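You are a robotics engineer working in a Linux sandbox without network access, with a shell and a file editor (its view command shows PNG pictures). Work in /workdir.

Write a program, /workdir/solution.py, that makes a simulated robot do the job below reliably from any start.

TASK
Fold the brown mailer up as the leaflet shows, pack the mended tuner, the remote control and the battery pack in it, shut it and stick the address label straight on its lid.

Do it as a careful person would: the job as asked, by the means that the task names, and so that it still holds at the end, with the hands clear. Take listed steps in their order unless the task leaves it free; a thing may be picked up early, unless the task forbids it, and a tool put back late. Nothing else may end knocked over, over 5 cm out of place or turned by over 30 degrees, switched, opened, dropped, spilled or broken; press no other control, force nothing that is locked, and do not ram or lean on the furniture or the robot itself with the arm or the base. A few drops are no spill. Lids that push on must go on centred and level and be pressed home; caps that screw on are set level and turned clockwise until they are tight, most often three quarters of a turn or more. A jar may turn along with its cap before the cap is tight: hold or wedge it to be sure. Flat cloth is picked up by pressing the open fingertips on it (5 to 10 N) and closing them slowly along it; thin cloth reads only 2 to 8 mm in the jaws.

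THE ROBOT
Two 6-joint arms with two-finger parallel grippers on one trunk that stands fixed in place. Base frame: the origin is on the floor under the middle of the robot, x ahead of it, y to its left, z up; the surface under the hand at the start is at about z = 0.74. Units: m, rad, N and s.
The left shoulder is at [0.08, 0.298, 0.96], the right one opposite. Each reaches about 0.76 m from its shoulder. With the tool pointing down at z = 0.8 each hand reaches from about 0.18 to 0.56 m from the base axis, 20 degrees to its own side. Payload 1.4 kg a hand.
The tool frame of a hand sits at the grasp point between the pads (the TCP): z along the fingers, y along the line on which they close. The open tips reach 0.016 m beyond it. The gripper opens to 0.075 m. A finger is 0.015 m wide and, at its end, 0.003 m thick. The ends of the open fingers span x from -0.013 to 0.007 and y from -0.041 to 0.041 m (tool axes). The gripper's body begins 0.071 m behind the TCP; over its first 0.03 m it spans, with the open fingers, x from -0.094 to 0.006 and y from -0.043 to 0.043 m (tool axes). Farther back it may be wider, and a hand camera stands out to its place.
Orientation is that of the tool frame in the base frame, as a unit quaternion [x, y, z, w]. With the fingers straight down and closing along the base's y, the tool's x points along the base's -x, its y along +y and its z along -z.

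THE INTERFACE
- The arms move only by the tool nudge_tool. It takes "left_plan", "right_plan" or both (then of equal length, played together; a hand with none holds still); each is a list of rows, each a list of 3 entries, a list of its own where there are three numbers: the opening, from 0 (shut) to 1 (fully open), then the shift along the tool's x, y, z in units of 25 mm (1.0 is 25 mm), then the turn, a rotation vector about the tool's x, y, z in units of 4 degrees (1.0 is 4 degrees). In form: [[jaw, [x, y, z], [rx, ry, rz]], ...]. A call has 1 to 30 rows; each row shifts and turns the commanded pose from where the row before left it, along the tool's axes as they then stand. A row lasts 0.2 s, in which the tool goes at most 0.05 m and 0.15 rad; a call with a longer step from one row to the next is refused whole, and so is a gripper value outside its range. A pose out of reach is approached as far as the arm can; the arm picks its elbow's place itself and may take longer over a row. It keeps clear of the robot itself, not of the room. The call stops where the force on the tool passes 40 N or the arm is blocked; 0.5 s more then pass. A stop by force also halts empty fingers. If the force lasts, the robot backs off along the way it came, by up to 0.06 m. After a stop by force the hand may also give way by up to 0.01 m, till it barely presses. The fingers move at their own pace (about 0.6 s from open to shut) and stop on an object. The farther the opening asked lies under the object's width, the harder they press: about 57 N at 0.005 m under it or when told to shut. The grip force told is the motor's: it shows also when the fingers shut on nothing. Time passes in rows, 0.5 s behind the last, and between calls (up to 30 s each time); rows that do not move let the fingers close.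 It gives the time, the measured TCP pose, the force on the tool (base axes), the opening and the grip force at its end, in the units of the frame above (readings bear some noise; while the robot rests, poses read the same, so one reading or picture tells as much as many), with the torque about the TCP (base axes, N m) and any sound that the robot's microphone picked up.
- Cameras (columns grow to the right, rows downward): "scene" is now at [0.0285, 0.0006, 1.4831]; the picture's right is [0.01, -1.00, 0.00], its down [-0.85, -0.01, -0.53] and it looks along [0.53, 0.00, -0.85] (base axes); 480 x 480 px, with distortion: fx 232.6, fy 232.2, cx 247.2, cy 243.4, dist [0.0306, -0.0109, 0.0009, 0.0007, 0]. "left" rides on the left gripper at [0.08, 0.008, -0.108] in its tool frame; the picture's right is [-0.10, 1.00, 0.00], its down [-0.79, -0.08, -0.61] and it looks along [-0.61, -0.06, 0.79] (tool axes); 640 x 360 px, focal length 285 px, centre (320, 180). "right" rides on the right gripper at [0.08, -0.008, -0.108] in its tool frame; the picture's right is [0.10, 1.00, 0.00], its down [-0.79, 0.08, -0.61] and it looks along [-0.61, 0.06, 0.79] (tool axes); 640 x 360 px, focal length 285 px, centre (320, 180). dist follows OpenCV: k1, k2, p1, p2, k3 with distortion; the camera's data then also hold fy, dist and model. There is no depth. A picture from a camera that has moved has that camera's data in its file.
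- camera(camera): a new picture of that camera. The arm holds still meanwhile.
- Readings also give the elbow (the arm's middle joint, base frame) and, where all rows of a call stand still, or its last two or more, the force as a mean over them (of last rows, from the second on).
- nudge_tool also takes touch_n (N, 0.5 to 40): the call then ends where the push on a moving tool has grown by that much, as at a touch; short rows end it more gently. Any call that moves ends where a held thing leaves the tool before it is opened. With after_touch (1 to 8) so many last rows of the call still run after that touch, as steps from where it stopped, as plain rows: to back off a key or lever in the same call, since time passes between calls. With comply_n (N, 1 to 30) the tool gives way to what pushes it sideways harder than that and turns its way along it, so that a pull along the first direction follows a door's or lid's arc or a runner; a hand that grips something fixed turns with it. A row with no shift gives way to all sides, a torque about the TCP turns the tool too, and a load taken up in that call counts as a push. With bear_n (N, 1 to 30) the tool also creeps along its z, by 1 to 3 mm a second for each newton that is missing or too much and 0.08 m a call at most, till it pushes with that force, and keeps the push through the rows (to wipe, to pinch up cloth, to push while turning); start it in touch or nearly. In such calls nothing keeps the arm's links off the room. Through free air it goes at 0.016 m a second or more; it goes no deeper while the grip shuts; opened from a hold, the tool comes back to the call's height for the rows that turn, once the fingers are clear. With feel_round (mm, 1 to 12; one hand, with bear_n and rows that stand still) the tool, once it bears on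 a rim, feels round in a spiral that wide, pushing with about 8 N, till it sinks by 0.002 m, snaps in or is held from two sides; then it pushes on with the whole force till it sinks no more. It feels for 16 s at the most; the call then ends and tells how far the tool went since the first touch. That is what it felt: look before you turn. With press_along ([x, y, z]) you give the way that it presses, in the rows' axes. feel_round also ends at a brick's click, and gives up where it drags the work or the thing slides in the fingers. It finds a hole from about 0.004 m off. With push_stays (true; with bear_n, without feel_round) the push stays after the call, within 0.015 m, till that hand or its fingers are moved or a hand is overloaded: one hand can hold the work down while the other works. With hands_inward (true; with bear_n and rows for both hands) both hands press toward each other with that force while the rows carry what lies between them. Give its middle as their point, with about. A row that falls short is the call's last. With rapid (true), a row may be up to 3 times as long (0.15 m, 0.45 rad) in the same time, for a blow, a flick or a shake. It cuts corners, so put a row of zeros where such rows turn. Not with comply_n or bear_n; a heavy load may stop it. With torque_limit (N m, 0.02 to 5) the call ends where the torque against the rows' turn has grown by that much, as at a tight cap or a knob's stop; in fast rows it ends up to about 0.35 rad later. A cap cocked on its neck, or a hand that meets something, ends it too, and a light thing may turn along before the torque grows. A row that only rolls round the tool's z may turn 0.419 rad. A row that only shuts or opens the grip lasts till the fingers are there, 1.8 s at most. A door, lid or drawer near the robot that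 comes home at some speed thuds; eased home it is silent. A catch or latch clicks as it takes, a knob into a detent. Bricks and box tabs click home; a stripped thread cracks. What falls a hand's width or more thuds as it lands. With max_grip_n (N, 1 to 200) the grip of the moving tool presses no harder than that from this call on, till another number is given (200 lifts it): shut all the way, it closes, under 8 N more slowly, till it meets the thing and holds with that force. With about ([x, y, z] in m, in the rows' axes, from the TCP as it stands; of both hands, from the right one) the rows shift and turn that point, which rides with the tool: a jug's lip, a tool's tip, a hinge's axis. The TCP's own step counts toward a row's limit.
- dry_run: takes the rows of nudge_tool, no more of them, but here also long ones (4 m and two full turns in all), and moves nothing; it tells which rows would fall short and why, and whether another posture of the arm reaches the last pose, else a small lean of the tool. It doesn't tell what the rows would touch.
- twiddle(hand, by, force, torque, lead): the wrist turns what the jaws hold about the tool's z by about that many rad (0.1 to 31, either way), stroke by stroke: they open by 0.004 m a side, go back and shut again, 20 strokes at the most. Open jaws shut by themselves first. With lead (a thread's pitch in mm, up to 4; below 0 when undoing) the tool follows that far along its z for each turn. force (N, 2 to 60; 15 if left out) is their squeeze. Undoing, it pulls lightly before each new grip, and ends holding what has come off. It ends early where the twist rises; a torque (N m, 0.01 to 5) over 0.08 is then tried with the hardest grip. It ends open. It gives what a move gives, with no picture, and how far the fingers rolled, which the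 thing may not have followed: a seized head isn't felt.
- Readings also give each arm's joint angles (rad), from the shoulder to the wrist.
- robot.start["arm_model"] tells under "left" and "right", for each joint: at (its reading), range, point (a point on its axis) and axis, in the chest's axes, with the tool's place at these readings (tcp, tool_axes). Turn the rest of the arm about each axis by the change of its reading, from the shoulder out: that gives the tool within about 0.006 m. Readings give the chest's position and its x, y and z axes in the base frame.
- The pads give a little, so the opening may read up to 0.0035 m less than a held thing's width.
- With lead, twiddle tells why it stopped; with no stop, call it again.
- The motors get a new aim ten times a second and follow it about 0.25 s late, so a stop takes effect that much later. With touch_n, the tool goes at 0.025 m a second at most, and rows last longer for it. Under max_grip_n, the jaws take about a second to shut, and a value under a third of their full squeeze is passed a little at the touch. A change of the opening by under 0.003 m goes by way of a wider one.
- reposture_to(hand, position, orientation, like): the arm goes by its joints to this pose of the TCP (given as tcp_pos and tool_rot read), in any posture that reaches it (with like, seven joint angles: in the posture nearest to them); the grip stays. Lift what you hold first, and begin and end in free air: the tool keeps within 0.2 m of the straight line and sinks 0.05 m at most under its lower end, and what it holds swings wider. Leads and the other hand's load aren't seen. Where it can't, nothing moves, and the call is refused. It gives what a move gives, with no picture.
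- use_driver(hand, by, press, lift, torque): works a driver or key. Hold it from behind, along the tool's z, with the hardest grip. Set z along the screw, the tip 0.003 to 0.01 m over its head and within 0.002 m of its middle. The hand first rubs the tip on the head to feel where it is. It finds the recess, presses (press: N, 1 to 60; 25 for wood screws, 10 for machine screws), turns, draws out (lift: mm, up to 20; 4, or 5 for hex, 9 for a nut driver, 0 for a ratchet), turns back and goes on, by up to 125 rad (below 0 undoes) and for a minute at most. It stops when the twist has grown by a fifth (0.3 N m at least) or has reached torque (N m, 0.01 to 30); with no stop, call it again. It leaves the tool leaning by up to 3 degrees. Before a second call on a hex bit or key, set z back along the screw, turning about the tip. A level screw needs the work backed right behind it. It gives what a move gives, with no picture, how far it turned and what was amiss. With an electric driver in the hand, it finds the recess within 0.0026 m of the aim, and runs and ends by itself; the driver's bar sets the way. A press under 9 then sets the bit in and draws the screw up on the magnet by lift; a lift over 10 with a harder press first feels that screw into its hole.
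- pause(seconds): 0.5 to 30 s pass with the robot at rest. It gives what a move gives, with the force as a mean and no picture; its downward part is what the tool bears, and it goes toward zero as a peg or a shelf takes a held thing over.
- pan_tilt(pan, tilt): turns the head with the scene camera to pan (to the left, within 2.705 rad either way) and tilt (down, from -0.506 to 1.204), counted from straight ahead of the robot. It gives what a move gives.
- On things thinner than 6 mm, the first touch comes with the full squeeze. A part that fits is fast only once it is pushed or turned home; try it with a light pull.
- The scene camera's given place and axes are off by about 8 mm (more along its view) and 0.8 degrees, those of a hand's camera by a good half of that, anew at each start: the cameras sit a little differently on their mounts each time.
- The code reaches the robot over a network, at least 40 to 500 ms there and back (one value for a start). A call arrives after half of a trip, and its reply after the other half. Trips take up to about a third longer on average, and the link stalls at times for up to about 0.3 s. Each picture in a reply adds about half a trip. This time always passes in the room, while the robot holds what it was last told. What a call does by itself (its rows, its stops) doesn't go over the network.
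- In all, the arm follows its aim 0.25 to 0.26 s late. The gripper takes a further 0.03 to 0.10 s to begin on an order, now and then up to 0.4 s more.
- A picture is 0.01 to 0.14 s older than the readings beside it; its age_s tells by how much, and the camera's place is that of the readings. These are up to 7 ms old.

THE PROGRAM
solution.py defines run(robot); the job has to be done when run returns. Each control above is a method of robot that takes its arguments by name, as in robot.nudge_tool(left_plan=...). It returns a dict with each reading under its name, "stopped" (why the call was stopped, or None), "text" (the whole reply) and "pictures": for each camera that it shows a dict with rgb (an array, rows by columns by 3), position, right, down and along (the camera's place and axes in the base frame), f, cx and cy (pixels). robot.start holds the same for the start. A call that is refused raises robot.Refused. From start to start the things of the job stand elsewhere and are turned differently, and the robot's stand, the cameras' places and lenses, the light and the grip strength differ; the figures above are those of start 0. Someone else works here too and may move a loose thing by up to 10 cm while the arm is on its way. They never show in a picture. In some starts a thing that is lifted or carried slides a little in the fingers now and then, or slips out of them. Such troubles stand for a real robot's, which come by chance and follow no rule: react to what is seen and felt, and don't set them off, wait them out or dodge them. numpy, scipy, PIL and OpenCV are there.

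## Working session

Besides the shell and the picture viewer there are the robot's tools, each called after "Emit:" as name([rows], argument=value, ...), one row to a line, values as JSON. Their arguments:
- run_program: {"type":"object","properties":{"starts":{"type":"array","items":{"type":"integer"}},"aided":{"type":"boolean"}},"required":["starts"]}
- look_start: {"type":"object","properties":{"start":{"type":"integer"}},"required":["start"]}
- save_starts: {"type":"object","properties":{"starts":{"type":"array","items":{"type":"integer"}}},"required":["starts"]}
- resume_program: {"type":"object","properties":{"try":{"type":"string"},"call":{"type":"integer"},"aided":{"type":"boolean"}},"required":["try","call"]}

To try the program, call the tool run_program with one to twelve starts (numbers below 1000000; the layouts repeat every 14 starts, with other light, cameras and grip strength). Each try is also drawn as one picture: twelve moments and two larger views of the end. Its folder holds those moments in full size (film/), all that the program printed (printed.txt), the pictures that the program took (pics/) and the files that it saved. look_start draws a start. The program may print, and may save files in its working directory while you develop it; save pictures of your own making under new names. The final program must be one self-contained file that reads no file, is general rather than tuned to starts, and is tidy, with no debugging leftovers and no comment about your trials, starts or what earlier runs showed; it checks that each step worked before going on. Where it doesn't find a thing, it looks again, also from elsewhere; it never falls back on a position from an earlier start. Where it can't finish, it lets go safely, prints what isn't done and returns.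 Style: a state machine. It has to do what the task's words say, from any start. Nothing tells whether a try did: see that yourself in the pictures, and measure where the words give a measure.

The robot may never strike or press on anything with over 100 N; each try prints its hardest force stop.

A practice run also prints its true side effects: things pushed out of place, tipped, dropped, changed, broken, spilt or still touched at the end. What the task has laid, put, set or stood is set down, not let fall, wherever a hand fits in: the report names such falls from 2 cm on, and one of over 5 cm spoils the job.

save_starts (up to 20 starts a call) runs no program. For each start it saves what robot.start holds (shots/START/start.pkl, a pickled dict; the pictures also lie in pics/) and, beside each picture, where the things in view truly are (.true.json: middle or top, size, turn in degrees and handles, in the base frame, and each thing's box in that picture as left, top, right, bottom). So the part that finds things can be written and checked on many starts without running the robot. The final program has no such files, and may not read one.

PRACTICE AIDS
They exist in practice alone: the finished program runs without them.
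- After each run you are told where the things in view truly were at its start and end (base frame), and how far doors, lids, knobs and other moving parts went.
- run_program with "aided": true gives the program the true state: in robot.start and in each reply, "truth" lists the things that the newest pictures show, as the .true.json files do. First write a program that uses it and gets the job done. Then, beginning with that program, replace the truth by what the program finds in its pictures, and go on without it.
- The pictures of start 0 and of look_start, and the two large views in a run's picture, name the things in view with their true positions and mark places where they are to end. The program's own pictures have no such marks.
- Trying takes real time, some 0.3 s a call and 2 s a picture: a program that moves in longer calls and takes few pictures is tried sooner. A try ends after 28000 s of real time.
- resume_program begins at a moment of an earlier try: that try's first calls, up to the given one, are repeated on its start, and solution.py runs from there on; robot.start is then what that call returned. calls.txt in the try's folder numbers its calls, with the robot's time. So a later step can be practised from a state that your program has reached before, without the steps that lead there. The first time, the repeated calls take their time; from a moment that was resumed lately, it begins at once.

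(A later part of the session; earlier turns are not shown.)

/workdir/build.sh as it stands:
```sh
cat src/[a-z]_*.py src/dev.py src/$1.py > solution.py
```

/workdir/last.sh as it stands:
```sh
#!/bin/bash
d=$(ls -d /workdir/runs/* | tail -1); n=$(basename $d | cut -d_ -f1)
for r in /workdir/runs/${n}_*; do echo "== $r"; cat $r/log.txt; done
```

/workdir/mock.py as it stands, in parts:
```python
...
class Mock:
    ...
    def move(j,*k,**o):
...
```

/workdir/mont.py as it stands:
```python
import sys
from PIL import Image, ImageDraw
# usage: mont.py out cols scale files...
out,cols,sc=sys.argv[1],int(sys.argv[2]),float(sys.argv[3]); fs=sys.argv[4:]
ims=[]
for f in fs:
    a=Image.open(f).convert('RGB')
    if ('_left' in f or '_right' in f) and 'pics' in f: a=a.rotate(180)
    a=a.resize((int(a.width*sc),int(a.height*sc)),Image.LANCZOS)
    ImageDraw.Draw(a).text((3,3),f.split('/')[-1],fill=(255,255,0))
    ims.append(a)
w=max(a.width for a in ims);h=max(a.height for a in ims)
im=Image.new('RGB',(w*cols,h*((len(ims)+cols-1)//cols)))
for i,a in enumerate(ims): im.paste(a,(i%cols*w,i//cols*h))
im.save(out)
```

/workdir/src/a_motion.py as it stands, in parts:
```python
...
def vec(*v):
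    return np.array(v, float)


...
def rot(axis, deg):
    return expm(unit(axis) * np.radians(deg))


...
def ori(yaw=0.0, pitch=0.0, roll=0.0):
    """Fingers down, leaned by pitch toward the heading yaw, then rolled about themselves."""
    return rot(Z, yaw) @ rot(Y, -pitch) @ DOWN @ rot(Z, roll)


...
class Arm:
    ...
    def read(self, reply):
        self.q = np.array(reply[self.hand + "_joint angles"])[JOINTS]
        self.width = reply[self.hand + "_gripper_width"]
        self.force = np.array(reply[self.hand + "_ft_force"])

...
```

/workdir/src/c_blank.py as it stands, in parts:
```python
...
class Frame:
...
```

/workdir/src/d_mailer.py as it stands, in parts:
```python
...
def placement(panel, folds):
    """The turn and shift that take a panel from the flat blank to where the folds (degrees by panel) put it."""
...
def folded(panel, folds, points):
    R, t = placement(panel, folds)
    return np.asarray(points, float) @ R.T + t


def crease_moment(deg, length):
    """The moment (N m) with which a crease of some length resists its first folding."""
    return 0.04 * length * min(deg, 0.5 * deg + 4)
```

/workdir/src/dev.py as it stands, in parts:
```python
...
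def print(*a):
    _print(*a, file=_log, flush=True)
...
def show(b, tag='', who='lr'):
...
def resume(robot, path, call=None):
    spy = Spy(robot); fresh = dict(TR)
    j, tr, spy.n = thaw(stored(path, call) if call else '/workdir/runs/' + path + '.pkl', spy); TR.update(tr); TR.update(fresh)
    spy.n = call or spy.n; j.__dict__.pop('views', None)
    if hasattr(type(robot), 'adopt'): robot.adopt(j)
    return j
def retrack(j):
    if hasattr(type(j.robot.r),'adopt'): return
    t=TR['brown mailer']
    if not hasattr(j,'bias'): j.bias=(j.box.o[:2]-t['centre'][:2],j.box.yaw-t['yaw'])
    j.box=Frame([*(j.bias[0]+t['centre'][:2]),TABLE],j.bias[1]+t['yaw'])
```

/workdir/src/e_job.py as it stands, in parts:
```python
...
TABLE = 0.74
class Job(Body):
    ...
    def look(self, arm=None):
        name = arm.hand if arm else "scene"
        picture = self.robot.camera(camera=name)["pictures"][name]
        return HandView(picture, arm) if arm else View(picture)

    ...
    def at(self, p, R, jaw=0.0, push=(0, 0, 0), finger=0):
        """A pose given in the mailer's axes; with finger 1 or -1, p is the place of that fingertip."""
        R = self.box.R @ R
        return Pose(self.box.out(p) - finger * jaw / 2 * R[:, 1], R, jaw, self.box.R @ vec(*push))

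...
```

```bash
cd /workdir && bash last.sh; python3 mont.py v/a.png 2 1.3 $(ls runs/041_start12/pics/*scene.png)
```

```text
== /workdir/runs/041_start12
#119 257s 25: box(475,-16,741) y0 t0 F=17 B=75 Lid=2 lfe=1 lbe=-9 lw=1 | l(10,44,5)e(1,-1,1)r(-1,-0,-0)F(0,-0,17) r(-106,-40,25)e(2,0,-4)r(-0,-0,-0)F(-3,4,-4)
#120 258s 55: box(476,-17,741) y1 t0 F=41 B=75 Lid=2 lfe=1 lbe=-9 lw=1 | l(11,44,5)e(2,-1,1)r(-1,-0,-0)F(-0,-0,16) r(-89,-39,46)e(-3,1,-6)r(0,1,0)F(-5,0,-4)
#121 261s 88: box(477,-16,741) y1 t0 F=91 B=75 Lid=2 lfe=1 lbe=-9 rbe=-9 lw=1 | l(10,44,4)e(2,-1,0)r(-1,-0,-0)F(0,-0,16) r(-44,-35,54)e(10,5,6)r(1,-2,0)F(-7,-1,1)
#122 263s pinch 0.0026: box(478,-16,741) y2 t0 F=89 B=75 Lid=2 lfe=1 lbe=-9 lw=1 | l(11,44,4)e(2,-1,0)r(-1,-0,-0)F(0,-1,16) r(-55,-36,53)e(9,4,6)r(1,-2,1)F(-5,-4,3)
#124 267s holder off: box(478,-16,741) y2 t0 F=89 B=75 Lid=2 lfe=1 lbe=-9 lw=1 | l(9,43,67)e(0,-2,3)r(-1,1,-0)F(-0,0,-2) r(-59,-37,50)e(5,3,3)r(1,-1,1)F(-0,-2,14)
#126 270s ready: box(478,-16,741) y2 t0 F=88 B=75 lfe=1 lbe=-9 rbe=-9 | l(-86,139,44)e(1,-2,-1)r(-0,0,-0)F(-3,1,1) r(-65,-35,50)e(4,3,3)r(1,-1,1)F(1,-1,13)
#127 274s ear: box(479,-17,741) y1 t0 F=88 B=75 lfe=143 lbe=-9 lw=1 | l(-38,73,46)e(-11,-11,1)r(-2,2,-2)F(-3,3,1) r(-65,-36,50)e(5,3,3)r(1,-1,1)F(0,-1,13)
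#128 278s ready: box(482,-21,741) y-1 t0 F=88 B=75 lfe=73 lbe=-9 lw=5 | l(92,164,39)e(3,15,1)r(0,0,2)F(3,6,-1) r(-66,-35,50)e(6,2,3)r(1,-1,-0)F(1,0,11)
#129 282s ear: box(483,-22,742) y-2 t0 F=88 B=72 Lid=2 lfe=73 lbe=-9 lw=114 | l(50,73,61)e(11,-11,8)r(-2,-3,-1)F(-6,2,0) r(-65,-36,50)e(6,2,3)r(1,-1,-1)F(1,-1,12)
#131 284s done: box(483,-22,741) y-2 t0 F=88 B=73 lfe=73 lbe=-9 lw=58 | l(2,190,48)e(2,-0,-2)r(0,-0,-0)F(5,0,-1) r(-65,-36,50)e(6,2,3)r(1,-1,-1)F(1,-1,13)
```

```bash
cd /workdir && cat > src/exp26.py <<'EOF'
def side(s,lean,pitch): return rot(X,-s*lean)@ori(0,pitch)
def ear(j,A,t,wall,ph,r=0.04,load=1.0,jaw=0.0):
    s=A.side;name='front' if t<0 else 'back'
    Rp,sh=placement((name+' ear',s),{name:wall,(name+' ear',s):ph})
    p=Rp@vec(t*0.1,s*(0.1005+r),-0.005)+sh
    return j.at(p,ori(-s*80,48) if t<0 else side(s,68,5),jaw,0.6*load*crease_moment(max(ph,0),0.067)/r*Rp[:,2])
def run(robot):
    j=resume(robot,'041_start12',127)
    L,R=j.left,j.right
    j.move(*[{L:ear(j,L,-1,90,ph,load=l)} for ph,l in ((90,0.5),(60,0))],{L:j.at((-0.04,0.2,0.06),side(1,68,5))});retrack(j)
    def hold(down,tip=0):
        T=rot(Y,tip);h=vec(0.064,0,0)
        return j.at(h+T@(vec(-0.064,-0.038,0.049)-h),T@ori(90,38),0,(1.5,0,-down))
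    j.move({R:hold(2)});j.box=Frame([0.41,-0.02,TABLE],0);j.move({R:hold(2)},speed=0.06);j.move({R:hold(8)});retrack(j);show(j,'moved')
    j.move({L:j.at((0.07,0.185,0.04),side(1,68,5))},{L:ear(j,L,1,76,-28,0.085,0)},{L:ear(j,L,1,76,-35,0.045)});show(j,'ready')
    j.move(*[{L:ear(j,L,1,w,ph)} for w,ph in ((77,0),(79,30),(80,60),(78,90),(76,120))],speed=0.05);show(j,'ear')
    j.move(*[{L:ear(j,L,1,76,ph,load=l)} for ph,l in ((90,0.5),(60,0))],{L:j.at((0.02,0.19,0.05),side(1,60,15))},{L:j.at((-0.02,0.272,0.03),side(1,50,20))});retrack(j)
    j.move({R:hold(2,14),L:j.at((-0.02,0.272,0.007),side(1,50,20))},speed=0.05);j.look();show(j,'lifted')
    j.move({L:j.at((-0.02,0.235,0.007),side(1,50,20))},speed=0.05);show(j,'under')
    def roll(al,be,a,b,gap=0,load=1):
        f={('outer',1):al,('top',1):be/2,('inner',1):be/2}
        Lp=folded(('inner',1),f,(0,0.1833+b,-0.0015));Tp=folded(('outer',1),f,(0,0.1766-a,-gap))
        d=Tp-Lp;lean=np.degrees(np.arctan2(-d[2],d[1]))
        print('  roll',al,be,round(lean),round(np.linalg.norm(d),3))
        return j.at((Lp+Tp)/2,side(1,lean,25),np.linalg.norm(d),load*vec(0,-2,0))
    def single(al,be,b,lean,jaw):
        f={('outer',1):al,('top',1):be/2,('inner',1):be/2}
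        return j.at(folded(('inner',1),f,(0,0.1833+b,-0.003)),side(1,lean,25),jaw,1.5*placement(('inner',1),f)[0][:,2],-1)
    j.move({R:hold(10),L:single(10,5,0.042,55,0)},{L:single(30,25,0.042,65,0.02)},speed=0.05);show(j,'30')
    j.move({L:single(45,45,0.042,72,0.05)},speed=0.05);show(j,'45');j.look(R)
    for k in ((52,58,0.02,0.042),(70,55,0.02,0.042),(90,55,0.02,0.042),(90,90,0.022,0.045),(90,120,0.026,0.048),(90,150,0.035,0.048),(90,180,0.045,0.045)):
        j.move({L:roll(*k)},speed=0.04,max_grip_n=40);show(j,f'{k[:2]} w{L.width}');j.look(R)
    j.look()
EOF
bash build.sh exp26; python3 mock.py 12; grep roll /tmp/mock/log.txt
```

```text
time 45 calls 18
#141 32s (52, 58) w0.063797515 <- miss left 0.012 [ 0.0005  1.008   2.2964 -1.4359  0.4244 
#143 34s (70, 55) w0.064380662 <- miss left 0.0075 [ 0.0977  0.7838  2.3894 -1.1196  0.6172
  roll 52 58 91 0.064
  roll 70 55 75 0.064
  roll 90 55 55 0.064
  roll 90 90 30 0.059
  roll 90 120 9 0.051
  roll 90 150 -6 0.035
  roll 90 180 0 0.011
```

```bash
cd /workdir && sed -i 's/((52,58,0.02,0.042),(70,55,0.02,0.042),/((70,62,0.02,0.042),/' src/exp26.py && bash build.sh exp26
```

```text
(no output)
```

Emit:
resume_program(try="041_start12", call=127, aided=true)

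```text
start 12: the program ran to its end; ended at 316 s after 26 calls; force stops 0; side effects: parcel front is still touched; parcel left front ear is still touched; picture: runs/042_start12/film.png
truly, at the start (base frame, m): brown mailer middle [0.362, -0.005, 0.741], turned -93.0 degrees; mended tuner middle [0.496, 0.295, 0.749], turned -1.0 degrees; brown mailer inside top [0.366, -0.006, 0.743], turned -93.0 degrees; remote control middle [0.332, 0.303, 0.748], turned -89.0 degrees; battery pack middle [0.663, 0.245, 0.748], turned -66.0 degrees; address label middle [0.358, -0.433, 0.815], turned -68.0 degrees; brown mailer left inner wall middle [0.374, 0.213, 0.741], turned to 0.0 degrees (shut 90.0, open 0.0); brown mailer left wall top middle [0.372, 0.174, 0.741], turned to 0.0 degrees (shut 90.0, open 0.0); brown mailer right outer wall middle [0.354, -0.145, 0.741], turned to 0.0 degrees (shut 90.0, open 0.0); brown mailer right front ear middle [0.256, -0.129, 0.741], turned to -0.0 degrees (shut 90.0, open 0.0); brown mailer left outer wall middle [0.37, 0.134, 0.741], turned to 0.0 degrees (shut 90.0, open 0.0); brown mailer right wall top middle [0.352, -0.185, 0.741], turned to 0.0 degrees (shut 90.0, open 0.0); brown mailer front wall middle [0.262, 0.0, 0.741], turned to 0.0 degrees (shut 90.0, open 0.0); brown mailer left front ear middle [0.27, 0.129, 0.741], turned to -0.0 degrees (shut 90.0, open 0.0); brown mailer right inner wall middle [0.35, -0.224, 0.741], turned to 0.0 degrees (shut 90.0, open 0.0); brown mailer right back ear middle [0.454, -0.14, 0.741], turned to 0.0 degrees (shut 90.0, open 0.0)
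truly, at the end (base frame, m): brown mailer middle [0.451, -0.034, 0.741], turned -90.0 degrees; mended tuner middle [0.496, 0.295, 0.749], turned -1.0 degrees; brown mailer inside top [0.455, -0.034, 0.743], turned -90.0 degrees; remote control middle [0.332, 0.303, 0.748], turned -89.0 degrees; battery pack middle [0.663, 0.245, 0.748], turned -66.0 degrees; address label middle [0.358, -0.433, 0.815], turned -68.0 degrees; brown mailer left front ear middle [0.413, 0.07, 0.779], turned to 81.6 degrees (shut 90.0, open 0.0); brown mailer front wall middle [0.384, -0.034, 0.778], turned to 85.8 degrees (shut 90.0, open 0.0); brown mailer left outer wall middle [0.451, 0.106, 0.742], turned to 0.3 degrees (shut 90.0, open 0.0); brown mailer left inner wall middle [0.45, 0.152, 0.784], turned to 1.0 degrees (shut 90.0, open 0.0); brown mailer left wall top middle [0.45, 0.143, 0.745], turned to 76.1 degrees (shut 90.0, open 0.0); brown mailer right front ear middle [0.385, -0.163, 0.777], turned to 0.0 degrees (shut 90.0, open 0.0); brown mailer left back ear middle [0.522, 0.095, 0.776], turned to 0.5 degrees (shut 90.0, open 0.0); brown mailer right outer wall middle [0.452, -0.174, 0.742], turned to 0.2 degrees (shut 90.0, open 0.0); brown mailer back wall middle [0.523, -0.033, 0.777], turned to 78.1 degrees (shut 90.0, open 0.0); brown mailer left lid wing middle [0.54, 0.086, 0.875], turned to 1.0 degrees (shut 90.0, open 0.0)
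truly, parts that move: brown mailer left inner wall turns from 90 (shut) to 0 (open) degrees: 0 at the start, -0.3 to 12.5 on the way, 1 at the end; brown mailer left wall top turns from 90 (shut) to 0 (open) degrees: 0 at the start, -0.4 to 134 on the way, 76.1 at the end; brown mailer right outer wall turns from 90 (shut) to 0 (open) degrees: 0 at the start, 0 to 0.4 on the way, 0.2 at the end; brown mailer right front ear turns from 90 (shut) to 0 (open) degrees: -0 at the start, -0 to -0 on the way, 0 at the end; brown mailer left outer wall turns from 90 (shut) to 0 (open) degrees: 0 at the start, -1 to 2 on the way, 0.3 at the end; brown mailer right wall top turns from 90 (shut) to 0 (open) degrees: 0 at the start, 0 to 0 on the way, -0 at the end; brown mailer front wall turns from 90 (shut) to 0 (open) degrees: 0 at the start, 0 to 90.7 on the way, 85.8 at the end; brown mailer left front ear turns from 90 (shut) to 0 (open) degrees: -0 at the start, -0 to 143.4 on the way, 81.6 at the end
```

```bash
cd /workdir && bash last.sh | grep -v '  roll'; python3 mont.py v/a.png 3 0.66 $(ls runs/042_start12/pics/*.png)
```

```text
== /workdir/runs/042_start12
#131 284s moved: box(438,-23,741) y0 t0 F=84 B=76 lfe=73 lbe=-9 lw=1 | l(-12,206,55)e(-5,0,-5)r(0,2,-0)F(-1,-0,1) r(-70,-35,50)e(20,0,1)r(0,-4,-0)F(-0,-2,10)
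#132 287s ready: box(438,-23,741) y0 t0 F=84 B=76 lfe=73 lbe=-9 lw=1 | l(103,132,30)e(0,-2,1)r(-0,-1,-0)F(6,1,-2) r(-69,-34,51)e(20,1,2)r(0,-4,-0)F(-1,-1,11)
#133 291s ear: box(438,-23,742) y0 t0 F=84 B=102 Lid=2 lfe=73 lbe=13 lo=-1 lt=1 lw=1 | l(62,93,54)e(26,7,9)r(0,-5,2)F(-2,3,4) r(-70,-35,51)e(20,1,2)r(0,-4,-0)F(-0,-2,11)
#136 295s lifted: box(445,-21,754) y3 t11 F=90 B=80 Lid=2 lfe=73 lt=1 | l(-23,270,3)e(-3,-2,-4)r(-0,1,-0)F(1,1,2) r(-39,-37,75)e(10,1,-3)r(-0,-3,1)F(-6,-0,2)
#137 297s under: box(446,-27,754) y2 t10 F=91 B=78 Lid=2 lfe=73 | l(-15,243,5)e(5,8,-2)r(2,-1,1)F(2,4,-2) r(-38,-41,76)e(11,-3,-3)r(-0,-2,0)F(-6,-2,1)
#138 300s 30: box(451,-34,741) y0 t0 F=86 B=78 lfe=73 lo=2 lt=51 li=12 lw=1 | l(-0,204,62)e(-0,1,-3)r(0,0,0)F(2,1,-3) r(-50,-49,51)e(14,-11,2)r(-2,-3,-1)F(3,-3,10)
#139 302s 45: box(451,-34,741) y0 t0 F=86 B=78 lfe=73 lo=2 lt=58 li=12 lw=1 | l(0,172,71)e(0,2,-7)r(0,1,1)F(1,4,1) r(-50,-49,50)e(14,-11,1)r(-2,-3,-1)F(2,-4,10)
#141 304s (70, 62) w0.0631: box(451,-34,741) y0 t0 F=86 B=78 lfe=73 lo=2 lt=122 li=8 lw=1 | l(1,110,84)e(1,-2,3)r(-0,-1,-0)F(-1,2,-2) r(-50,-49,50)e(14,-11,1)r(-2,-3,-1)F(2,-2,11)
#143 306s (90, 55) w0.064: box(451,-34,741) y0 t0 F=86 B=78 lfe=76 lo=2 lt=131 li=8 lw=1 | l(1,82,85)e(1,-3,4)r(-1,-0,-1)F(-2,2,-2) r(-50,-49,50)e(14,-11,1)r(-2,-3,-1)F(2,-3,10)
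#145 309s (90, 90) w0.0594: box(451,-34,741) y0 t0 F=86 B=78 Lid=2 lfe=78 lo=1 lt=134 li=8 lw=1 | l(2,70,74)e(2,-9,6)r(-2,-0,-1)F(-3,2,1) r(-49,-49,50)e(15,-11,1)r(-2,-3,-2)F(1,-3,10)
#147 312s (90, 120) w0.0506: box(451,-34,741) y0 t0 F=86 B=78 Lid=2 lfe=79 lt=76 li=1 lw=1 | l(2,69,55)e(2,-11,2)r(-2,-0,-1)F(-3,1,-0) r(-50,-49,50)e(14,-11,1)r(-2,-3,-1)F(2,-2,12)
#149 314s (90, 150) w0.0348: box(451,-34,741) y0 t0 F=86 B=78 lfe=83 lt=76 li=1 lw=1 | l(4,75,40)e(4,-12,2)r(-2,-1,-0)F(-4,3,1) r(-49,-49,51)e(15,-11,2)r(-2,-3,-1)F(1,-3,10)
#151 315s (90, 180) w0.011: box(451,-34,741) y0 t0 F=86 B=78 lfe=82 lt=76 li=1 lw=1 | l(4,86,33)e(4,-13,3)r(-3,-1,-1)F(5,-4,-2) r(-49,-49,51)e(15,-11,2)r(-2,-3,-2)F(1,-3,11)
```

View /workdir/v/a.png

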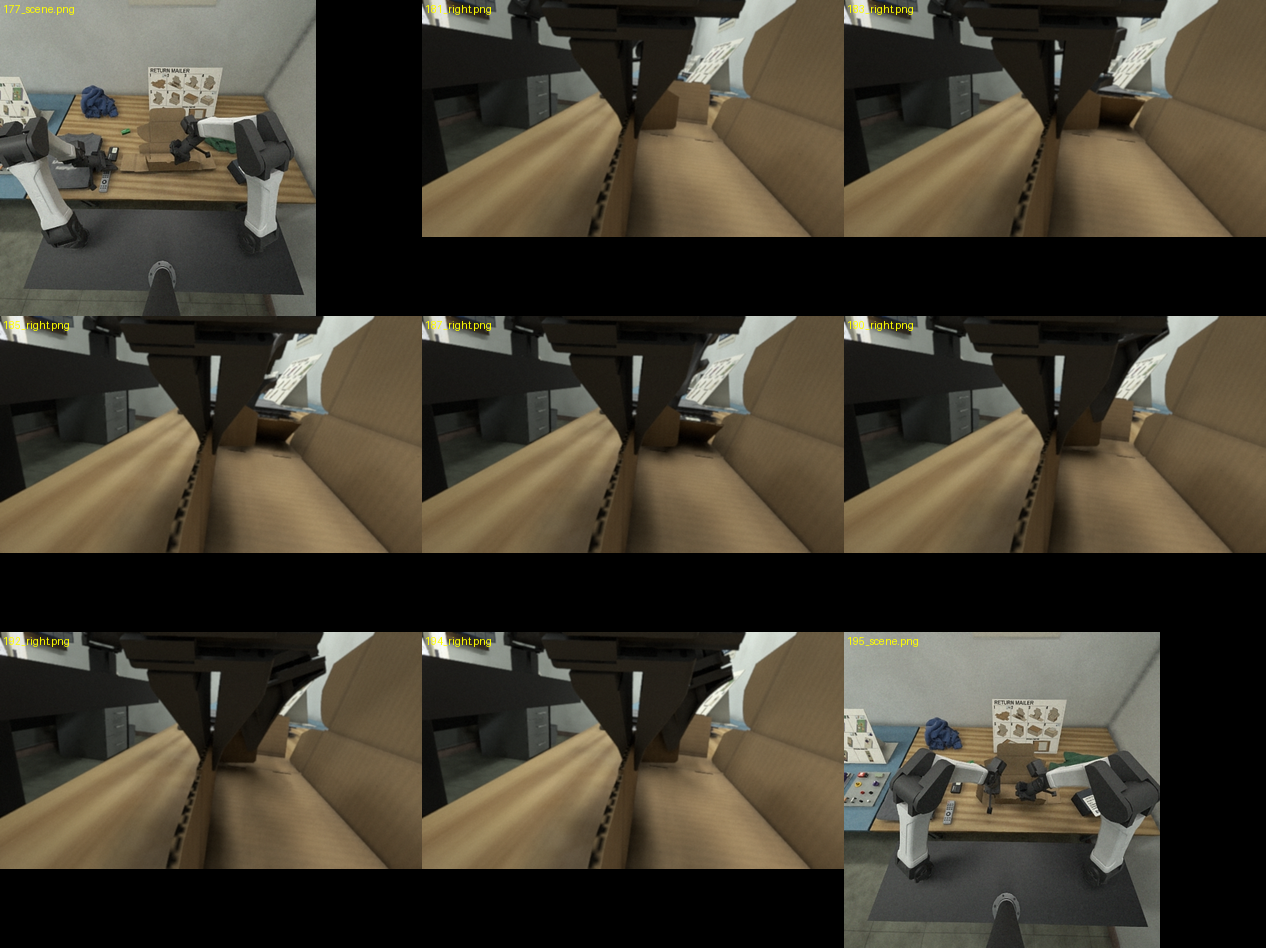

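```bash
cd /workdir
python3 - <<'EOF'
s=open('/workdir/src/d_mailer.py').read()
s=s.replace("0.04 * length * min(deg, 0.5 * deg + 4)","1.1 * length * np.clip(deg / 10, 0, 1)")
open('/workdir/src/d_mailer.py','w').write(s)
EOF
cat > src/exp26.py <<'EOF'
def side(s,lean,pitch): return rot(X,-s*lean)@ori(0,pitch)
def ear(j,A,t,wall,ph,r=0.046,load=1.0,jaw=0.0):
    s=A.side;name='front' if t<0 else 'back'
    Rp,sh=placement((name+' ear',s),{name:wall,(name+' ear',s):ph})
    p=Rp@vec(t*0.082,s*(0.1005+r),-0.005)+sh;p[2]=max(p[2],0.018)
    return j.at(p,ori(-s*80,48) if t<0 else side(s,np.interp(ph,(0,90),(56,68)),np.interp(ph,(30,110),(5,30))),jaw,load*crease_moment(max(ph,0),0.067)/r*Rp[:,2])
def run(robot):
    j=resume(robot,'042_start12',131)
    L,R=j.left,j.right;retrack(j)
    def hold(down,tip=0,roll=0):
        T=rot(X,roll)@rot(Y,tip);h=vec(0.064,-0.103,0)
        return j.at(h+T@(vec(-0.066,-0.036,0.049)-h),T@ori(90,38),0,(1.0,0,-down))
    j.move({R:hold(8)})
    j.move({L:j.at((0.07,0.185,0.03),side(1,56,5))},{L:ear(j,L,1,76,-28,0.085,0)},{L:ear(j,L,1,76,-30,0.05)});retrack(j);show(j,'ready')
    j.move(*[{L:ear(j,L,1,w,ph)} for w,ph in ((80,0),(82,30),(80,60),(77,90),(75,115))],speed=0.05);show(j,'ear')
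    j.move(*[{L:ear(j,L,1,76,ph,load=l)} for ph,l in ((90,0.5),(60,0))],{L:j.at((0.02,0.19,0.04),side(1,60,15))},{L:j.at((-0.02,0.272,0.03),side(1,50,20))});retrack(j)
    j.move({R:hold(1,12,4),L:j.at((-0.02,0.272,0.009),side(1,50,20))},speed=0.05);j.look(L);show(j,'lifted')
    j.move({L:j.at((-0.02,0.23,0.009),side(1,50,20))},speed=0.05);show(j,'under')
    def roll(al,be,a,b,gap=0,load=1):
        f={('outer',1):al,('top',1):min(be,90),('inner',1):max(be-90,0)}
        Lp=folded(('inner',1),f,(0,0.1833+b,-0.0015));Tp=folded(('outer',1),f,(0,0.1766-a,-gap))
        d=Tp-Lp;lean=np.degrees(np.arctan2(-d[2],d[1]))
        return j.at((Lp+Tp)/2,side(1,lean,25),np.linalg.norm(d),load*vec(0,-2,0))
    def single(al,be,b,lean,jaw):
        f={('outer',1):al,('top',1):be}
        return j.at(folded(('inner',1),f,(0,0.1833+b,-0.003)),side(1,lean,25),jaw,1.2*placement(('inner',1),f)[0][:,2],-1)
    j.move({R:hold(8),L:single(12,0,0.042,55,0)},{L:single(40,0,0.04,62,0.02)},speed=0.05);show(j,'40');retrack(j)
    j.move({R:hold(8),L:single(70,0,0.038,68,0.05)},speed=0.05);show(j,'70');j.look(R)
    j.move({L:single(88,10,0.038,68,0.06)},speed=0.05);show(j,'88');j.look(R)
    for k in ((90,55,0.02,0.042),(90,90,0.022,0.045),(90,120,0.026,0.048),(90,150,0.035,0.048),(90,180,0.045,0.045)):
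        j.move({L:roll(*k)},speed=0.04,max_grip_n=40);show(j,f'{k[:2]} w{L.width}');j.look(R)
    j.look()
EOF
bash build.sh exp26; python3 mock.py 12
```

```text
time 33 calls 14
```

Emit:
resume_program(try="042_start12", call=131, aided=true)

```text
start 12: the program ran to its end; ended at 317 s after 23 calls; force stops 0; side effects: parcel front is still touched; parcel left front ear is still touched; parcel left inner is still touched; picture: runs/043_start12/film.png
truly, at the start (base frame, m): brown mailer middle [0.362, -0.005, 0.741], turned -93.0 degrees; mended tuner middle [0.496, 0.295, 0.749], turned -1.0 degrees; brown mailer inside top [0.366, -0.006, 0.743], turned -93.0 degrees; remote control middle [0.332, 0.303, 0.748], turned -89.0 degrees; battery pack middle [0.663, 0.245, 0.748], turned -66.0 degrees; address label middle [0.358, -0.433, 0.815], turned -68.0 degrees; brown mailer left inner wall middle [0.374, 0.213, 0.741], turned to 0.0 degrees (shut 90.0, open 0.0); brown mailer left wall top middle [0.372, 0.174, 0.741], turned to 0.0 degrees (shut 90.0, open 0.0); brown mailer right outer wall middle [0.354, -0.145, 0.741], turned to 0.0 degrees (shut 90.0, open 0.0); brown mailer right front ear middle [0.256, -0.129, 0.741], turned to -0.0 degrees (shut 90.0, open 0.0); brown mailer left outer wall middle [0.37, 0.134, 0.741], turned to 0.0 degrees (shut 90.0, open 0.0); brown mailer right wall top middle [0.352, -0.185, 0.741], turned to 0.0 degrees (shut 90.0, open 0.0); brown mailer front wall middle [0.262, 0.0, 0.741], turned to 0.0 degrees (shut 90.0, open 0.0); brown mailer left front ear middle [0.27, 0.129, 0.741], turned to -0.0 degrees (shut 90.0, open 0.0); brown mailer right inner wall middle [0.35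, -0.224, 0.741], turned to 0.0 degrees (shut 90.0, open 0.0); brown mailer right back ear middle [0.454, -0.14, 0.741], turned to 0.0 degrees (shut 90.0, open 0.0)
truly, at the end (base frame, m): brown mailer middle [0.464, -0.046, 0.741], turned -94.0 degrees; mended tuner middle [0.496, 0.295, 0.749], turned -1.0 degrees; brown mailer inside top [0.468, -0.046, 0.743], turned -94.0 degrees; remote control middle [0.332, 0.303, 0.748], turned -89.0 degrees; address label middle [0.358, -0.433, 0.815], turned -68.0 degrees; brown mailer left front ear middle [0.434, 0.057, 0.778], turned to 90.0 degrees (shut 90.0, open 0.0); brown mailer left inner wall middle [0.473, 0.091, 0.762], turned to 7.9 degrees (shut 90.0, open 0.0); brown mailer front wall middle [0.399, -0.041, 0.778], turned to 88.0 degrees (shut 90.0, open 0.0); brown mailer left back ear middle [0.516, 0.051, 0.783], turned to 90.0 degrees (shut 90.0, open 0.0); brown mailer left outer wall middle [0.473, 0.094, 0.743], turned to 2.7 degrees (shut 90.0, open 0.0); brown mailer left wall top middle [0.475, 0.127, 0.747], turned to 146.9 degrees (shut 90.0, open 0.0); brown mailer right front ear middle [0.391, -0.17, 0.777], turned to 0.0 degrees (shut 90.0, open 0.0); brown mailer right outer wall middle [0.455, -0.185, 0.742], turned to 0.0 degrees (shut 90.0, open 0.0); brown mailer back wall middle [0.538, -0.05, 0.777], turned to 74.7 degrees (shut 90.0, open 0.0); brown mailer left lid wing middle [0.568, 0.067, 0.873], turned to 1.0 degrees (shut 90.0, open 0.0); brown mailer right wall top middle [0.453, -0.225, 0.742], turned to -0.0 degrees (shut 90.0, open 0.0)
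truly, parts that move: brown mailer left inner wall turns from 90 (shut) to 0 (open) degrees: 0 at the start, 0 to 11.7 on the way, 7.9 at the end; brown mailer left wall top turns from 90 (shut) to 0 (open) degrees: 0 at the start, 0 to 146.9 on the way, 146.9 at the end; brown mailer right outer wall turns from 90 (shut) to 0 (open) degrees: 0 at the start, 0 to 2.1 on the way, 0 at the end; brown mailer right front ear turns from 90 (shut) to 0 (open) degrees: -0 at the start, -0 to -0 on the way, 0 at the end; brown mailer left outer wall turns from 90 (shut) to 0 (open) degrees: 0 at the start, -0.3 to 33.3 on the way, 2.7 at the end; brown mailer right wall top turns from 90 (shut) to 0 (open) degrees: 0 at the start, 0 to 0 on the way, -0 at the end; brown mailer front wall turns from 90 (shut) to 0 (open) degrees: 0 at the start, 0 to 89.8 on the way, 88 at the end; brown mailer left front ear turns from 90 (shut) to 0 (open) degrees: -0 at the start, -0 to 143.4 on the way, 90 at the end
```

```bash
cd /workdir && bash last.sh; python3 mont.py v/a.png 3 0.66 $(ls runs/043_start12/pics/*.png)
```

```text
== /workdir/runs/043_start12
#133 287s ready: box(438,-23,741) y0 t0 F=90 B=76 lfe=73 lbe=-9 lw=1 | l(99,138,17)e(1,-2,-1)r(-0,-0,-0)F(8,1,-2) r(-63,-34,51)e(3,2,2)r(0,0,-0)F(-5,-0,10)
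#134 291s ear: box(438,-23,741) y0 t0 F=90 B=82 lfe=73 lbe=109 lw=1 | l(26,87,29)e(-0,-0,-2)r(0,-0,0)F(1,0,2) r(-63,-34,51)e(3,2,2)r(0,0,0)F(-4,-1,10)
#137 296s lifted: box(447,-32,757) y-1 t10 F=90 B=78 lfe=73 rbe=-7 ro=2 | l(-17,271,7)e(3,-1,-2)r(0,-1,-0)F(-1,-1,4) r(-45,-44,77)e(8,-2,-2)r(-1,-2,-0)F(-6,-0,2)
#138 298s under: box(448,-34,756) y-1 t10 F=90 B=78 lfe=73 rbe=-7 ro=2 | l(-18,234,8)e(2,4,-1)r(1,-0,1)F(3,3,-2) r(-44,-46,77)e(9,-4,-2)r(-1,-2,-0)F(-4,-1,1)
#139 301s 40: box(453,-37,741) y-2 t0 F=86 B=75 lfe=74 lbe=55 lo=24 lt=14 li=12 | l(2,205,61)e(2,3,-5)r(1,0,1)F(4,2,-4) r(-54,-46,50)e(12,-10,1)r(-2,-2,-1)F(1,-3,9)
#140 303s 70: box(458,-39,741) y-3 t0 F=87 B=74 lfe=74 lbe=55 lo=20 lt=69 li=9 lw=1 | l(1,161,85)e(1,4,-3)r(0,1,1)F(-4,3,2) r(-61,-36,50)e(5,0,1)r(-1,-1,0)F(-5,0,12)
#142 306s 88: box(460,-41,741) y-3 t0 F=87 B=75 lfe=75 lbe=68 lo=20 lt=110 li=8 lw=1 | l(3,123,90)e(3,8,-2)r(0,-0,1)F(-0,7,4) r(-59,-38,50)e(7,-2,1)r(-1,-1,-0)F(-5,-0,11)
#144 308s (90, 55) w0.0642: box(464,-45,741) y-4 t0 F=87 B=74 lfe=90 lbe=104 lo=33 lt=114 li=6 lw=1 | l(9,88,96)e(9,3,16)r(-1,-2,0)F(-2,5,2) r(-56,-40,51)e(10,-4,2)r(-1,-1,-0)F(-4,-3,11)
#146 310s (90, 90) w0.0592: box(464,-45,741) y-4 t0 F=87 B=74 lfe=87 lbe=101 lo=32 lt=114 li=6 lw=1 | l(11,77,86)e(11,-1,20)r(-1,-3,0)F(-6,6,9) r(-55,-40,51)e(11,-4,2)r(-1,-1,-0)F(-3,-1,10)
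#148 312s (90, 120) w0.0517: box(464,-46,741) y-4 t0 F=88 B=74 lfe=81 lbe=94 lo=29 lt=115 li=6 lw=1 | l(12,80,74)e(12,1,23)r(0,-3,0)F(-6,6,9) r(-54,-39,51)e(12,-3,2)r(-1,-2,-0)F(-1,-1,11)
#150 314s (90, 150) w0.0359: box(464,-46,741) y-4 t0 F=88 B=75 lfe=90 lbe=90 lo=9 lt=140 li=8 lw=1 | l(7,90,40)e(7,3,3)r(1,-1,-1)F(-3,4,2) r(-55,-39,51)e(11,-3,2)r(-1,-2,-1)F(-3,-1,10)
#152 316s (90, 180) w0.0112: box(464,-46,741) y-4 t0 F=88 B=75 lfe=90 lbe=90 lo=3 lt=147 li=8 lw=1 | l(5,92,38)e(5,-7,8)r(-1,-1,-1)F(2,-0,1) r(-55,-39,51)e(11,-3,2)r(-1,-1,-1)F(-2,-1,12)
```

View /workdir/v/a.png

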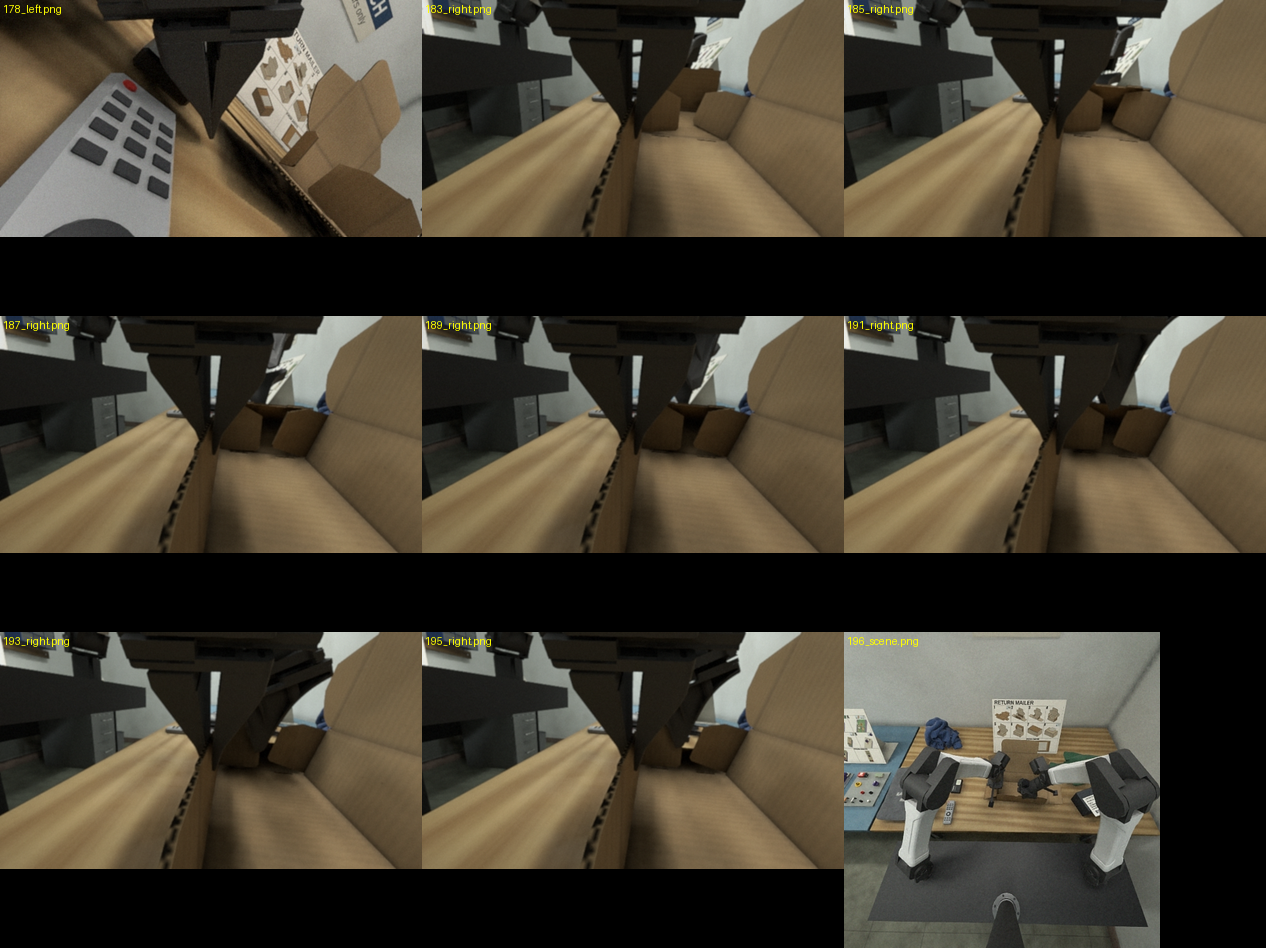

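```bash
cd /workdir && cat > src/exp26.py <<'EOF'
def side(s,lean,pitch): return rot(X,-s*lean)@ori(0,pitch)
def ear(j,A,t,wall,ph,r=0.046,load=1.0,jaw=0.0):
    s=A.side;name='front' if t<0 else 'back'
    Rp,sh=placement((name+' ear',s),{name:wall,(name+' ear',s):ph})
    p=Rp@vec(t*0.082,s*(0.1005+r),-0.005)+sh;p[2]=max(p[2],0.018)
    return j.at(p,ori(-s*80,48) if t<0 else side(s,np.interp(ph,(0,90,115,150),(56,68,68,50)),np.interp(ph,(30,110,150),(5,30,50))),jaw,load*crease_moment(max(ph,0),0.067)/r*Rp[:,2])
def run(robot):
    j=resume(robot,'043_start12',134)
    L,R=j.left,j.right;retrack(j)
    def hold(down,tip=0,roll=0,wall=90):
        T=rot(X,roll)@rot(Y,tip);h=vec(0.064,-0.103,0);W=rot(Y,wall-90)
        return j.at(h+T@(vec(-0.064,-0.036,0)+W@vec(0,0,0.049)-h),T@W@ori(90,38),0,(0,0,-down))
    j.move(*[{L:ear(j,L,1,w,ph)} for w,ph in ((75,135),(75,155))],speed=0.05);show(j,'ear')
    j.move(*[{L:ear(j,L,1,76,ph,load=l)} for ph,l in ((120,0.6),(90,0.2),(70,0))],{L:j.at((0.01,0.19,0.04),side(1,60,15))},{L:j.at((-0.02,0.272,0.03),side(1,50,20))});retrack(j);show(j,'off')
    j.move({R:hold(1,14,4,72),L:j.at((-0.02,0.272,0.009),side(1,50,20))},speed=0.05);show(j,'lifted')
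    j.move({L:j.at((-0.02,0.23,0.009),side(1,50,20))},speed=0.05);show(j,'under')
    def roll(al,be,a,b,gap=0,load=1):
        f={('outer',1):al,('top',1):min(be,90),('inner',1):max(be-90,0)}
        Lp=folded(('inner',1),f,(0,0.1833+b,-0.0015));Tp=folded(('outer',1),f,(0,0.1766-a,-gap))
        d=Tp-Lp;lean=np.degrees(np.arctan2(-d[2],d[1]))
        return j.at((Lp+Tp)/2,side(1,lean,25),np.linalg.norm(d),load*vec(0,-3,0))
    def single(al,lean,r=0.058):
        f={('outer',1):al}
        return j.at(folded(('outer',1),f,(0,0.103+r,-0.004)),side(1,lean,25),0,2.5*placement(('outer',1),f)[0][:,2])
    j.move({R:hold(8,wall=72),L:j.at((-0.01,0.215,0.018),side(1,55,20))},speed=0.05);retrack(j)
    j.move({R:hold(8,wall=72),L:single(20,55)},speed=0.05);show(j,'20')
    j.move({L:single(45,60)},speed=0.05);show(j,'45');j.look(R)
    j.move({L:single(68,65)},{L:single(90,68,0.054)},speed=0.05);show(j,'90');j.look(R)
    j.move({R:hold(8)},speed=0.05);show(j,'wall');retrack(j)
    for k in ((90,40,0.02,0.042),(90,90,0.022,0.045),(90,120,0.026,0.048),(90,150,0.035,0.048),(90,180,0.045,0.045)):
        j.move({L:roll(*k)},speed=0.04,max_grip_n=40);show(j,f'{k[:2]} w{L.width}');j.look(R)
    j.look()
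EOF
bash build.sh exp26; python3 mock.py 12
```

```text
time 33 calls 14
```

Emit:
resume_program(try="043_start12", call=134, aided=true)

```text
start 12: the program ran to its end; ended at 323 s after 22 calls; force stops 0; side effects: parcel front is still touched; parcel left side is still touched; parcel left inner is still touched; picture: runs/044_start12/film.png
truly, at the start (base frame, m): brown mailer middle [0.362, -0.005, 0.741], turned -93.0 degrees; mended tuner middle [0.496, 0.295, 0.749], turned -1.0 degrees; brown mailer inside top [0.366, -0.006, 0.743], turned -93.0 degrees; remote control middle [0.332, 0.303, 0.748], turned -89.0 degrees; battery pack middle [0.663, 0.245, 0.748], turned -66.0 degrees; address label middle [0.358, -0.433, 0.815], turned -68.0 degrees; brown mailer left inner wall middle [0.374, 0.213, 0.741], turned to 0.0 degrees (shut 90.0, open 0.0); brown mailer left wall top middle [0.372, 0.174, 0.741], turned to 0.0 degrees (shut 90.0, open 0.0); brown mailer right outer wall middle [0.354, -0.145, 0.741], turned to 0.0 degrees (shut 90.0, open 0.0); brown mailer right front ear middle [0.256, -0.129, 0.741], turned to -0.0 degrees (shut 90.0, open 0.0); brown mailer left outer wall middle [0.37, 0.134, 0.741], turned to 0.0 degrees (shut 90.0, open 0.0); brown mailer right wall top middle [0.352, -0.185, 0.741], turned to 0.0 degrees (shut 90.0, open 0.0); brown mailer front wall middle [0.262, 0.0, 0.741], turned to 0.0 degrees (shut 90.0, open 0.0); brown mailer left front ear middle [0.27, 0.129, 0.741], turned to -0.0 degrees (shut 90.0, open 0.0); brown mailer right inner wall middle [0.35, -0.224, 0.741], turned to 0.0 degrees (shut 90.0, open 0.0); brown mailer right back ear middle [0.454, -0.14,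 0.741], turned to 0.0 degrees (shut 90.0, open 0.0)
truly, at the end (base frame, m): brown mailer middle [0.456, -0.059, 0.741], turned -97.0 degrees; mended tuner middle [0.496, 0.295, 0.749], turned -1.0 degrees; brown mailer inside top [0.46, -0.06, 0.743], turned -97.0 degrees; remote control middle [0.332, 0.303, 0.748], turned -89.0 degrees; address label middle [0.358, -0.433, 0.815], turned -68.0 degrees; brown mailer left wall top middle [0.469, 0.042, 0.818], turned to 15.2 degrees (shut 90.0, open 0.0); brown mailer left inner wall middle [0.465, 0.012, 0.801], turned to 109.3 degrees (shut 90.0, open 0.0); brown mailer left outer wall middle [0.469, 0.043, 0.778], turned to 89.7 degrees (shut 90.0, open 0.0); brown mailer left front ear middle [0.433, 0.044, 0.777], turned to 89.6 degrees (shut 90.0, open 0.0); brown mailer front wall middle [0.392, -0.051, 0.778], turned to 88.7 degrees (shut 90.0, open 0.0); brown mailer left back ear middle [0.516, 0.034, 0.784], turned to 89.5 degrees (shut 90.0, open 0.0); brown mailer right front ear middle [0.375, -0.179, 0.777], turned to 0.0 degrees (shut 90.0, open 0.0); brown mailer left lid wing middle [0.573, 0.046, 0.872], turned to 1.0 degrees (shut 90.0, open 0.0); brown mailer back wall middle [0.53, -0.069, 0.776], turned to 72.2 degrees (shut 90.0, open 0.0); brown mailer right outer wall middle [0.438, -0.198, 0.742], turned to 0.1 degrees (shut 90.0, open 0.0); brown mailer lid middle [0.558, -0.073, 0.871], turned to 2.1 degrees (shut 90.0, open 0.0)
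truly, parts that move: brown mailer left inner wall turns from 90 (shut) to 0 (open) degrees: 0 at the start, 0 to 109.3 on the way, 109.3 at the end; brown mailer left wall top turns from 90 (shut) to 0 (open) degrees: 0 at the start, 0 to 51 on the way, 15.2 at the end; brown mailer right outer wall turns from 90 (shut) to 0 (open) degrees: 0 at the start, 0 to 2 on the way, 0.1 at the end; brown mailer right front ear turns from 90 (shut) to 0 (open) degrees: -0 at the start, -0 to -0 on the way, 0 at the end; brown mailer left outer wall turns from 90 (shut) to 0 (open) degrees: 0 at the start, 0 to 90.6 on the way, 89.7 at the end; brown mailer right wall top turns from 90 (shut) to 0 (open) degrees: 0 at the start, 0 to 0 on the way, -0 at the end; brown mailer front wall turns from 90 (shut) to 0 (open) degrees: 0 at the start, 0 to 89.8 on the way, 88.7 at the end; brown mailer left front ear turns from 90 (shut) to 0 (open) degrees: -0 at the start, -0 to 143.4 on the way, 89.6 at the end
```

```bash
cd /workdir && bash last.sh; python3 mont.py v/a.png 3 0.66 $(ls runs/044_start12/pics/*.png)
```

```text
== /workdir/runs/044_start12
#135 294s ear: box(438,-23,741) y0 t0 F=90 B=68 Lid=2 lfe=102 lbe=149 lw=1 | l(52,64,29)e(7,2,4)r(0,-1,1)F(-2,3,-2) r(-63,-35,51)e(3,1,2)r(0,0,0)F(-4,0,10)
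#136 298s off: box(438,-23,741) y0 t0 F=90 B=69 lfe=73 rbe=-9 | l(-23,270,29)e(-3,-2,-1)r(-0,1,-0)F(4,0,-2) r(-62,-34,52)e(4,2,3)r(0,0,0)F(-5,-0,10)
#137 300s lifted: box(442,-34,758) y-1 t11 F=74 B=70 lfe=73 rbe=-4 ro=2 | l(-20,271,7)e(0,-1,-2)r(0,0,-0)F(-4,-2,1) r(-61,-46,80)e(3,-4,-4)r(-1,0,-0)F(3,2,-0)
#138 301s under: box(443,-34,758) y-1 t11 F=74 B=70 lfe=73 lbe=77 ro=2 | l(-20,232,10)e(0,2,1)r(0,-0,0)F(2,2,-2) r(-61,-46,80)e(3,-4,-4)r(-1,-0,-0)F(3,2,0)
#140 306s 20: box(451,-52,742) y-5 t0 F=70 B=71 lfe=73 lbe=77 lo=19 lt=21 li=14 | l(6,166,25)e(6,6,9)r(-1,-0,1)F(-5,7,3) r(-75,-42,48)e(4,-6,2)r(-1,-0,-1)F(-1,-1,9)
#141 307s 45: box(451,-53,741) y-6 t0 F=70 B=71 lfe=73 lbe=77 lo=40 lt=6 li=3 lw=1 | l(5,152,48)e(5,4,9)r(-1,-1,0)F(4,5,-2) r(-74,-42,49)e(5,-6,2)r(-1,-1,-1)F(0,-0,9)
#143 309s 90: box(451,-53,741) y-6 t0 F=70 B=71 lfe=85 lbe=85 lo=78 lt=6 li=3 lw=1 | l(-3,106,56)e(-3,-2,1)r(-1,0,-0)F(0,3,3) r(-75,-43,48)e(4,-7,1)r(-1,-0,-1)F(-0,-0,9)
#145 312s wall: box(451,-53,741) y-6 t0 F=89 B=71 lfe=89 lbe=85 lo=78 lt=6 li=3 lw=1 | l(-3,106,55)e(-3,-2,-0)r(-1,0,-0)F(0,3,3) r(-58,-42,51)e(6,-6,2)r(-1,-0,-1)F(-5,-3,13)
#146 314s (90, 40) w0.0662: box(456,-59,741) y-7 t0 F=89 B=71 lfe=90 lbe=92 lo=90 lt=23 li=15 lw=1 | l(4,91,82)e(4,2,-2)r(1,-0,1)F(-0,2,-2) r(-61,-36,51)e(10,-9,2)r(-1,-0,-2)F(-4,-4,12)
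#148 317s (90, 90) w0.0583: box(456,-59,741) y-7 t0 F=89 B=71 lfe=90 lbe=98 lo=90 lt=51 li=32 lw=1 | l(4,71,76)e(4,-6,11)r(-2,-1,-0)F(-5,5,5) r(-61,-36,51)e(10,-9,2)r(-1,-0,-2)F(-3,-4,11)
#150 319s (90, 120) w0.0515: box(456,-59,741) y-7 t0 F=89 B=71 lfe=90 lbe=94 lo=90 lt=34 li=76 lw=1 | l(6,70,66)e(6,-9,14)r(-2,-1,-0)F(-7,6,6) r(-61,-36,51)e(10,-9,2)r(-1,-0,-2)F(-2,-4,12)
#152 321s (90, 150) w0.0405: box(456,-59,741) y-7 t0 F=89 B=72 lfe=98 lbe=92 lo=91 lt=19 li=105 lw=1 | l(6,76,62)e(6,-11,25)r(-5,-0,0)F(-8,11,10) r(-61,-36,51)e(10,-9,2)r(-1,-0,-2)F(-3,-4,12)
#154 323s (90, 180) w0.0317: box(456,-59,741) y-7 t0 F=89 B=72 lfe=90 lbe=90 lo=90 lt=15 li=109 lw=1 | l(5,79,64)e(5,-20,33)r(-4,-2,-1)F(-2,2,12) r(-61,-36,51)e(10,-9,2)r(-1,-0,-2)F(-3,-3,13)
```

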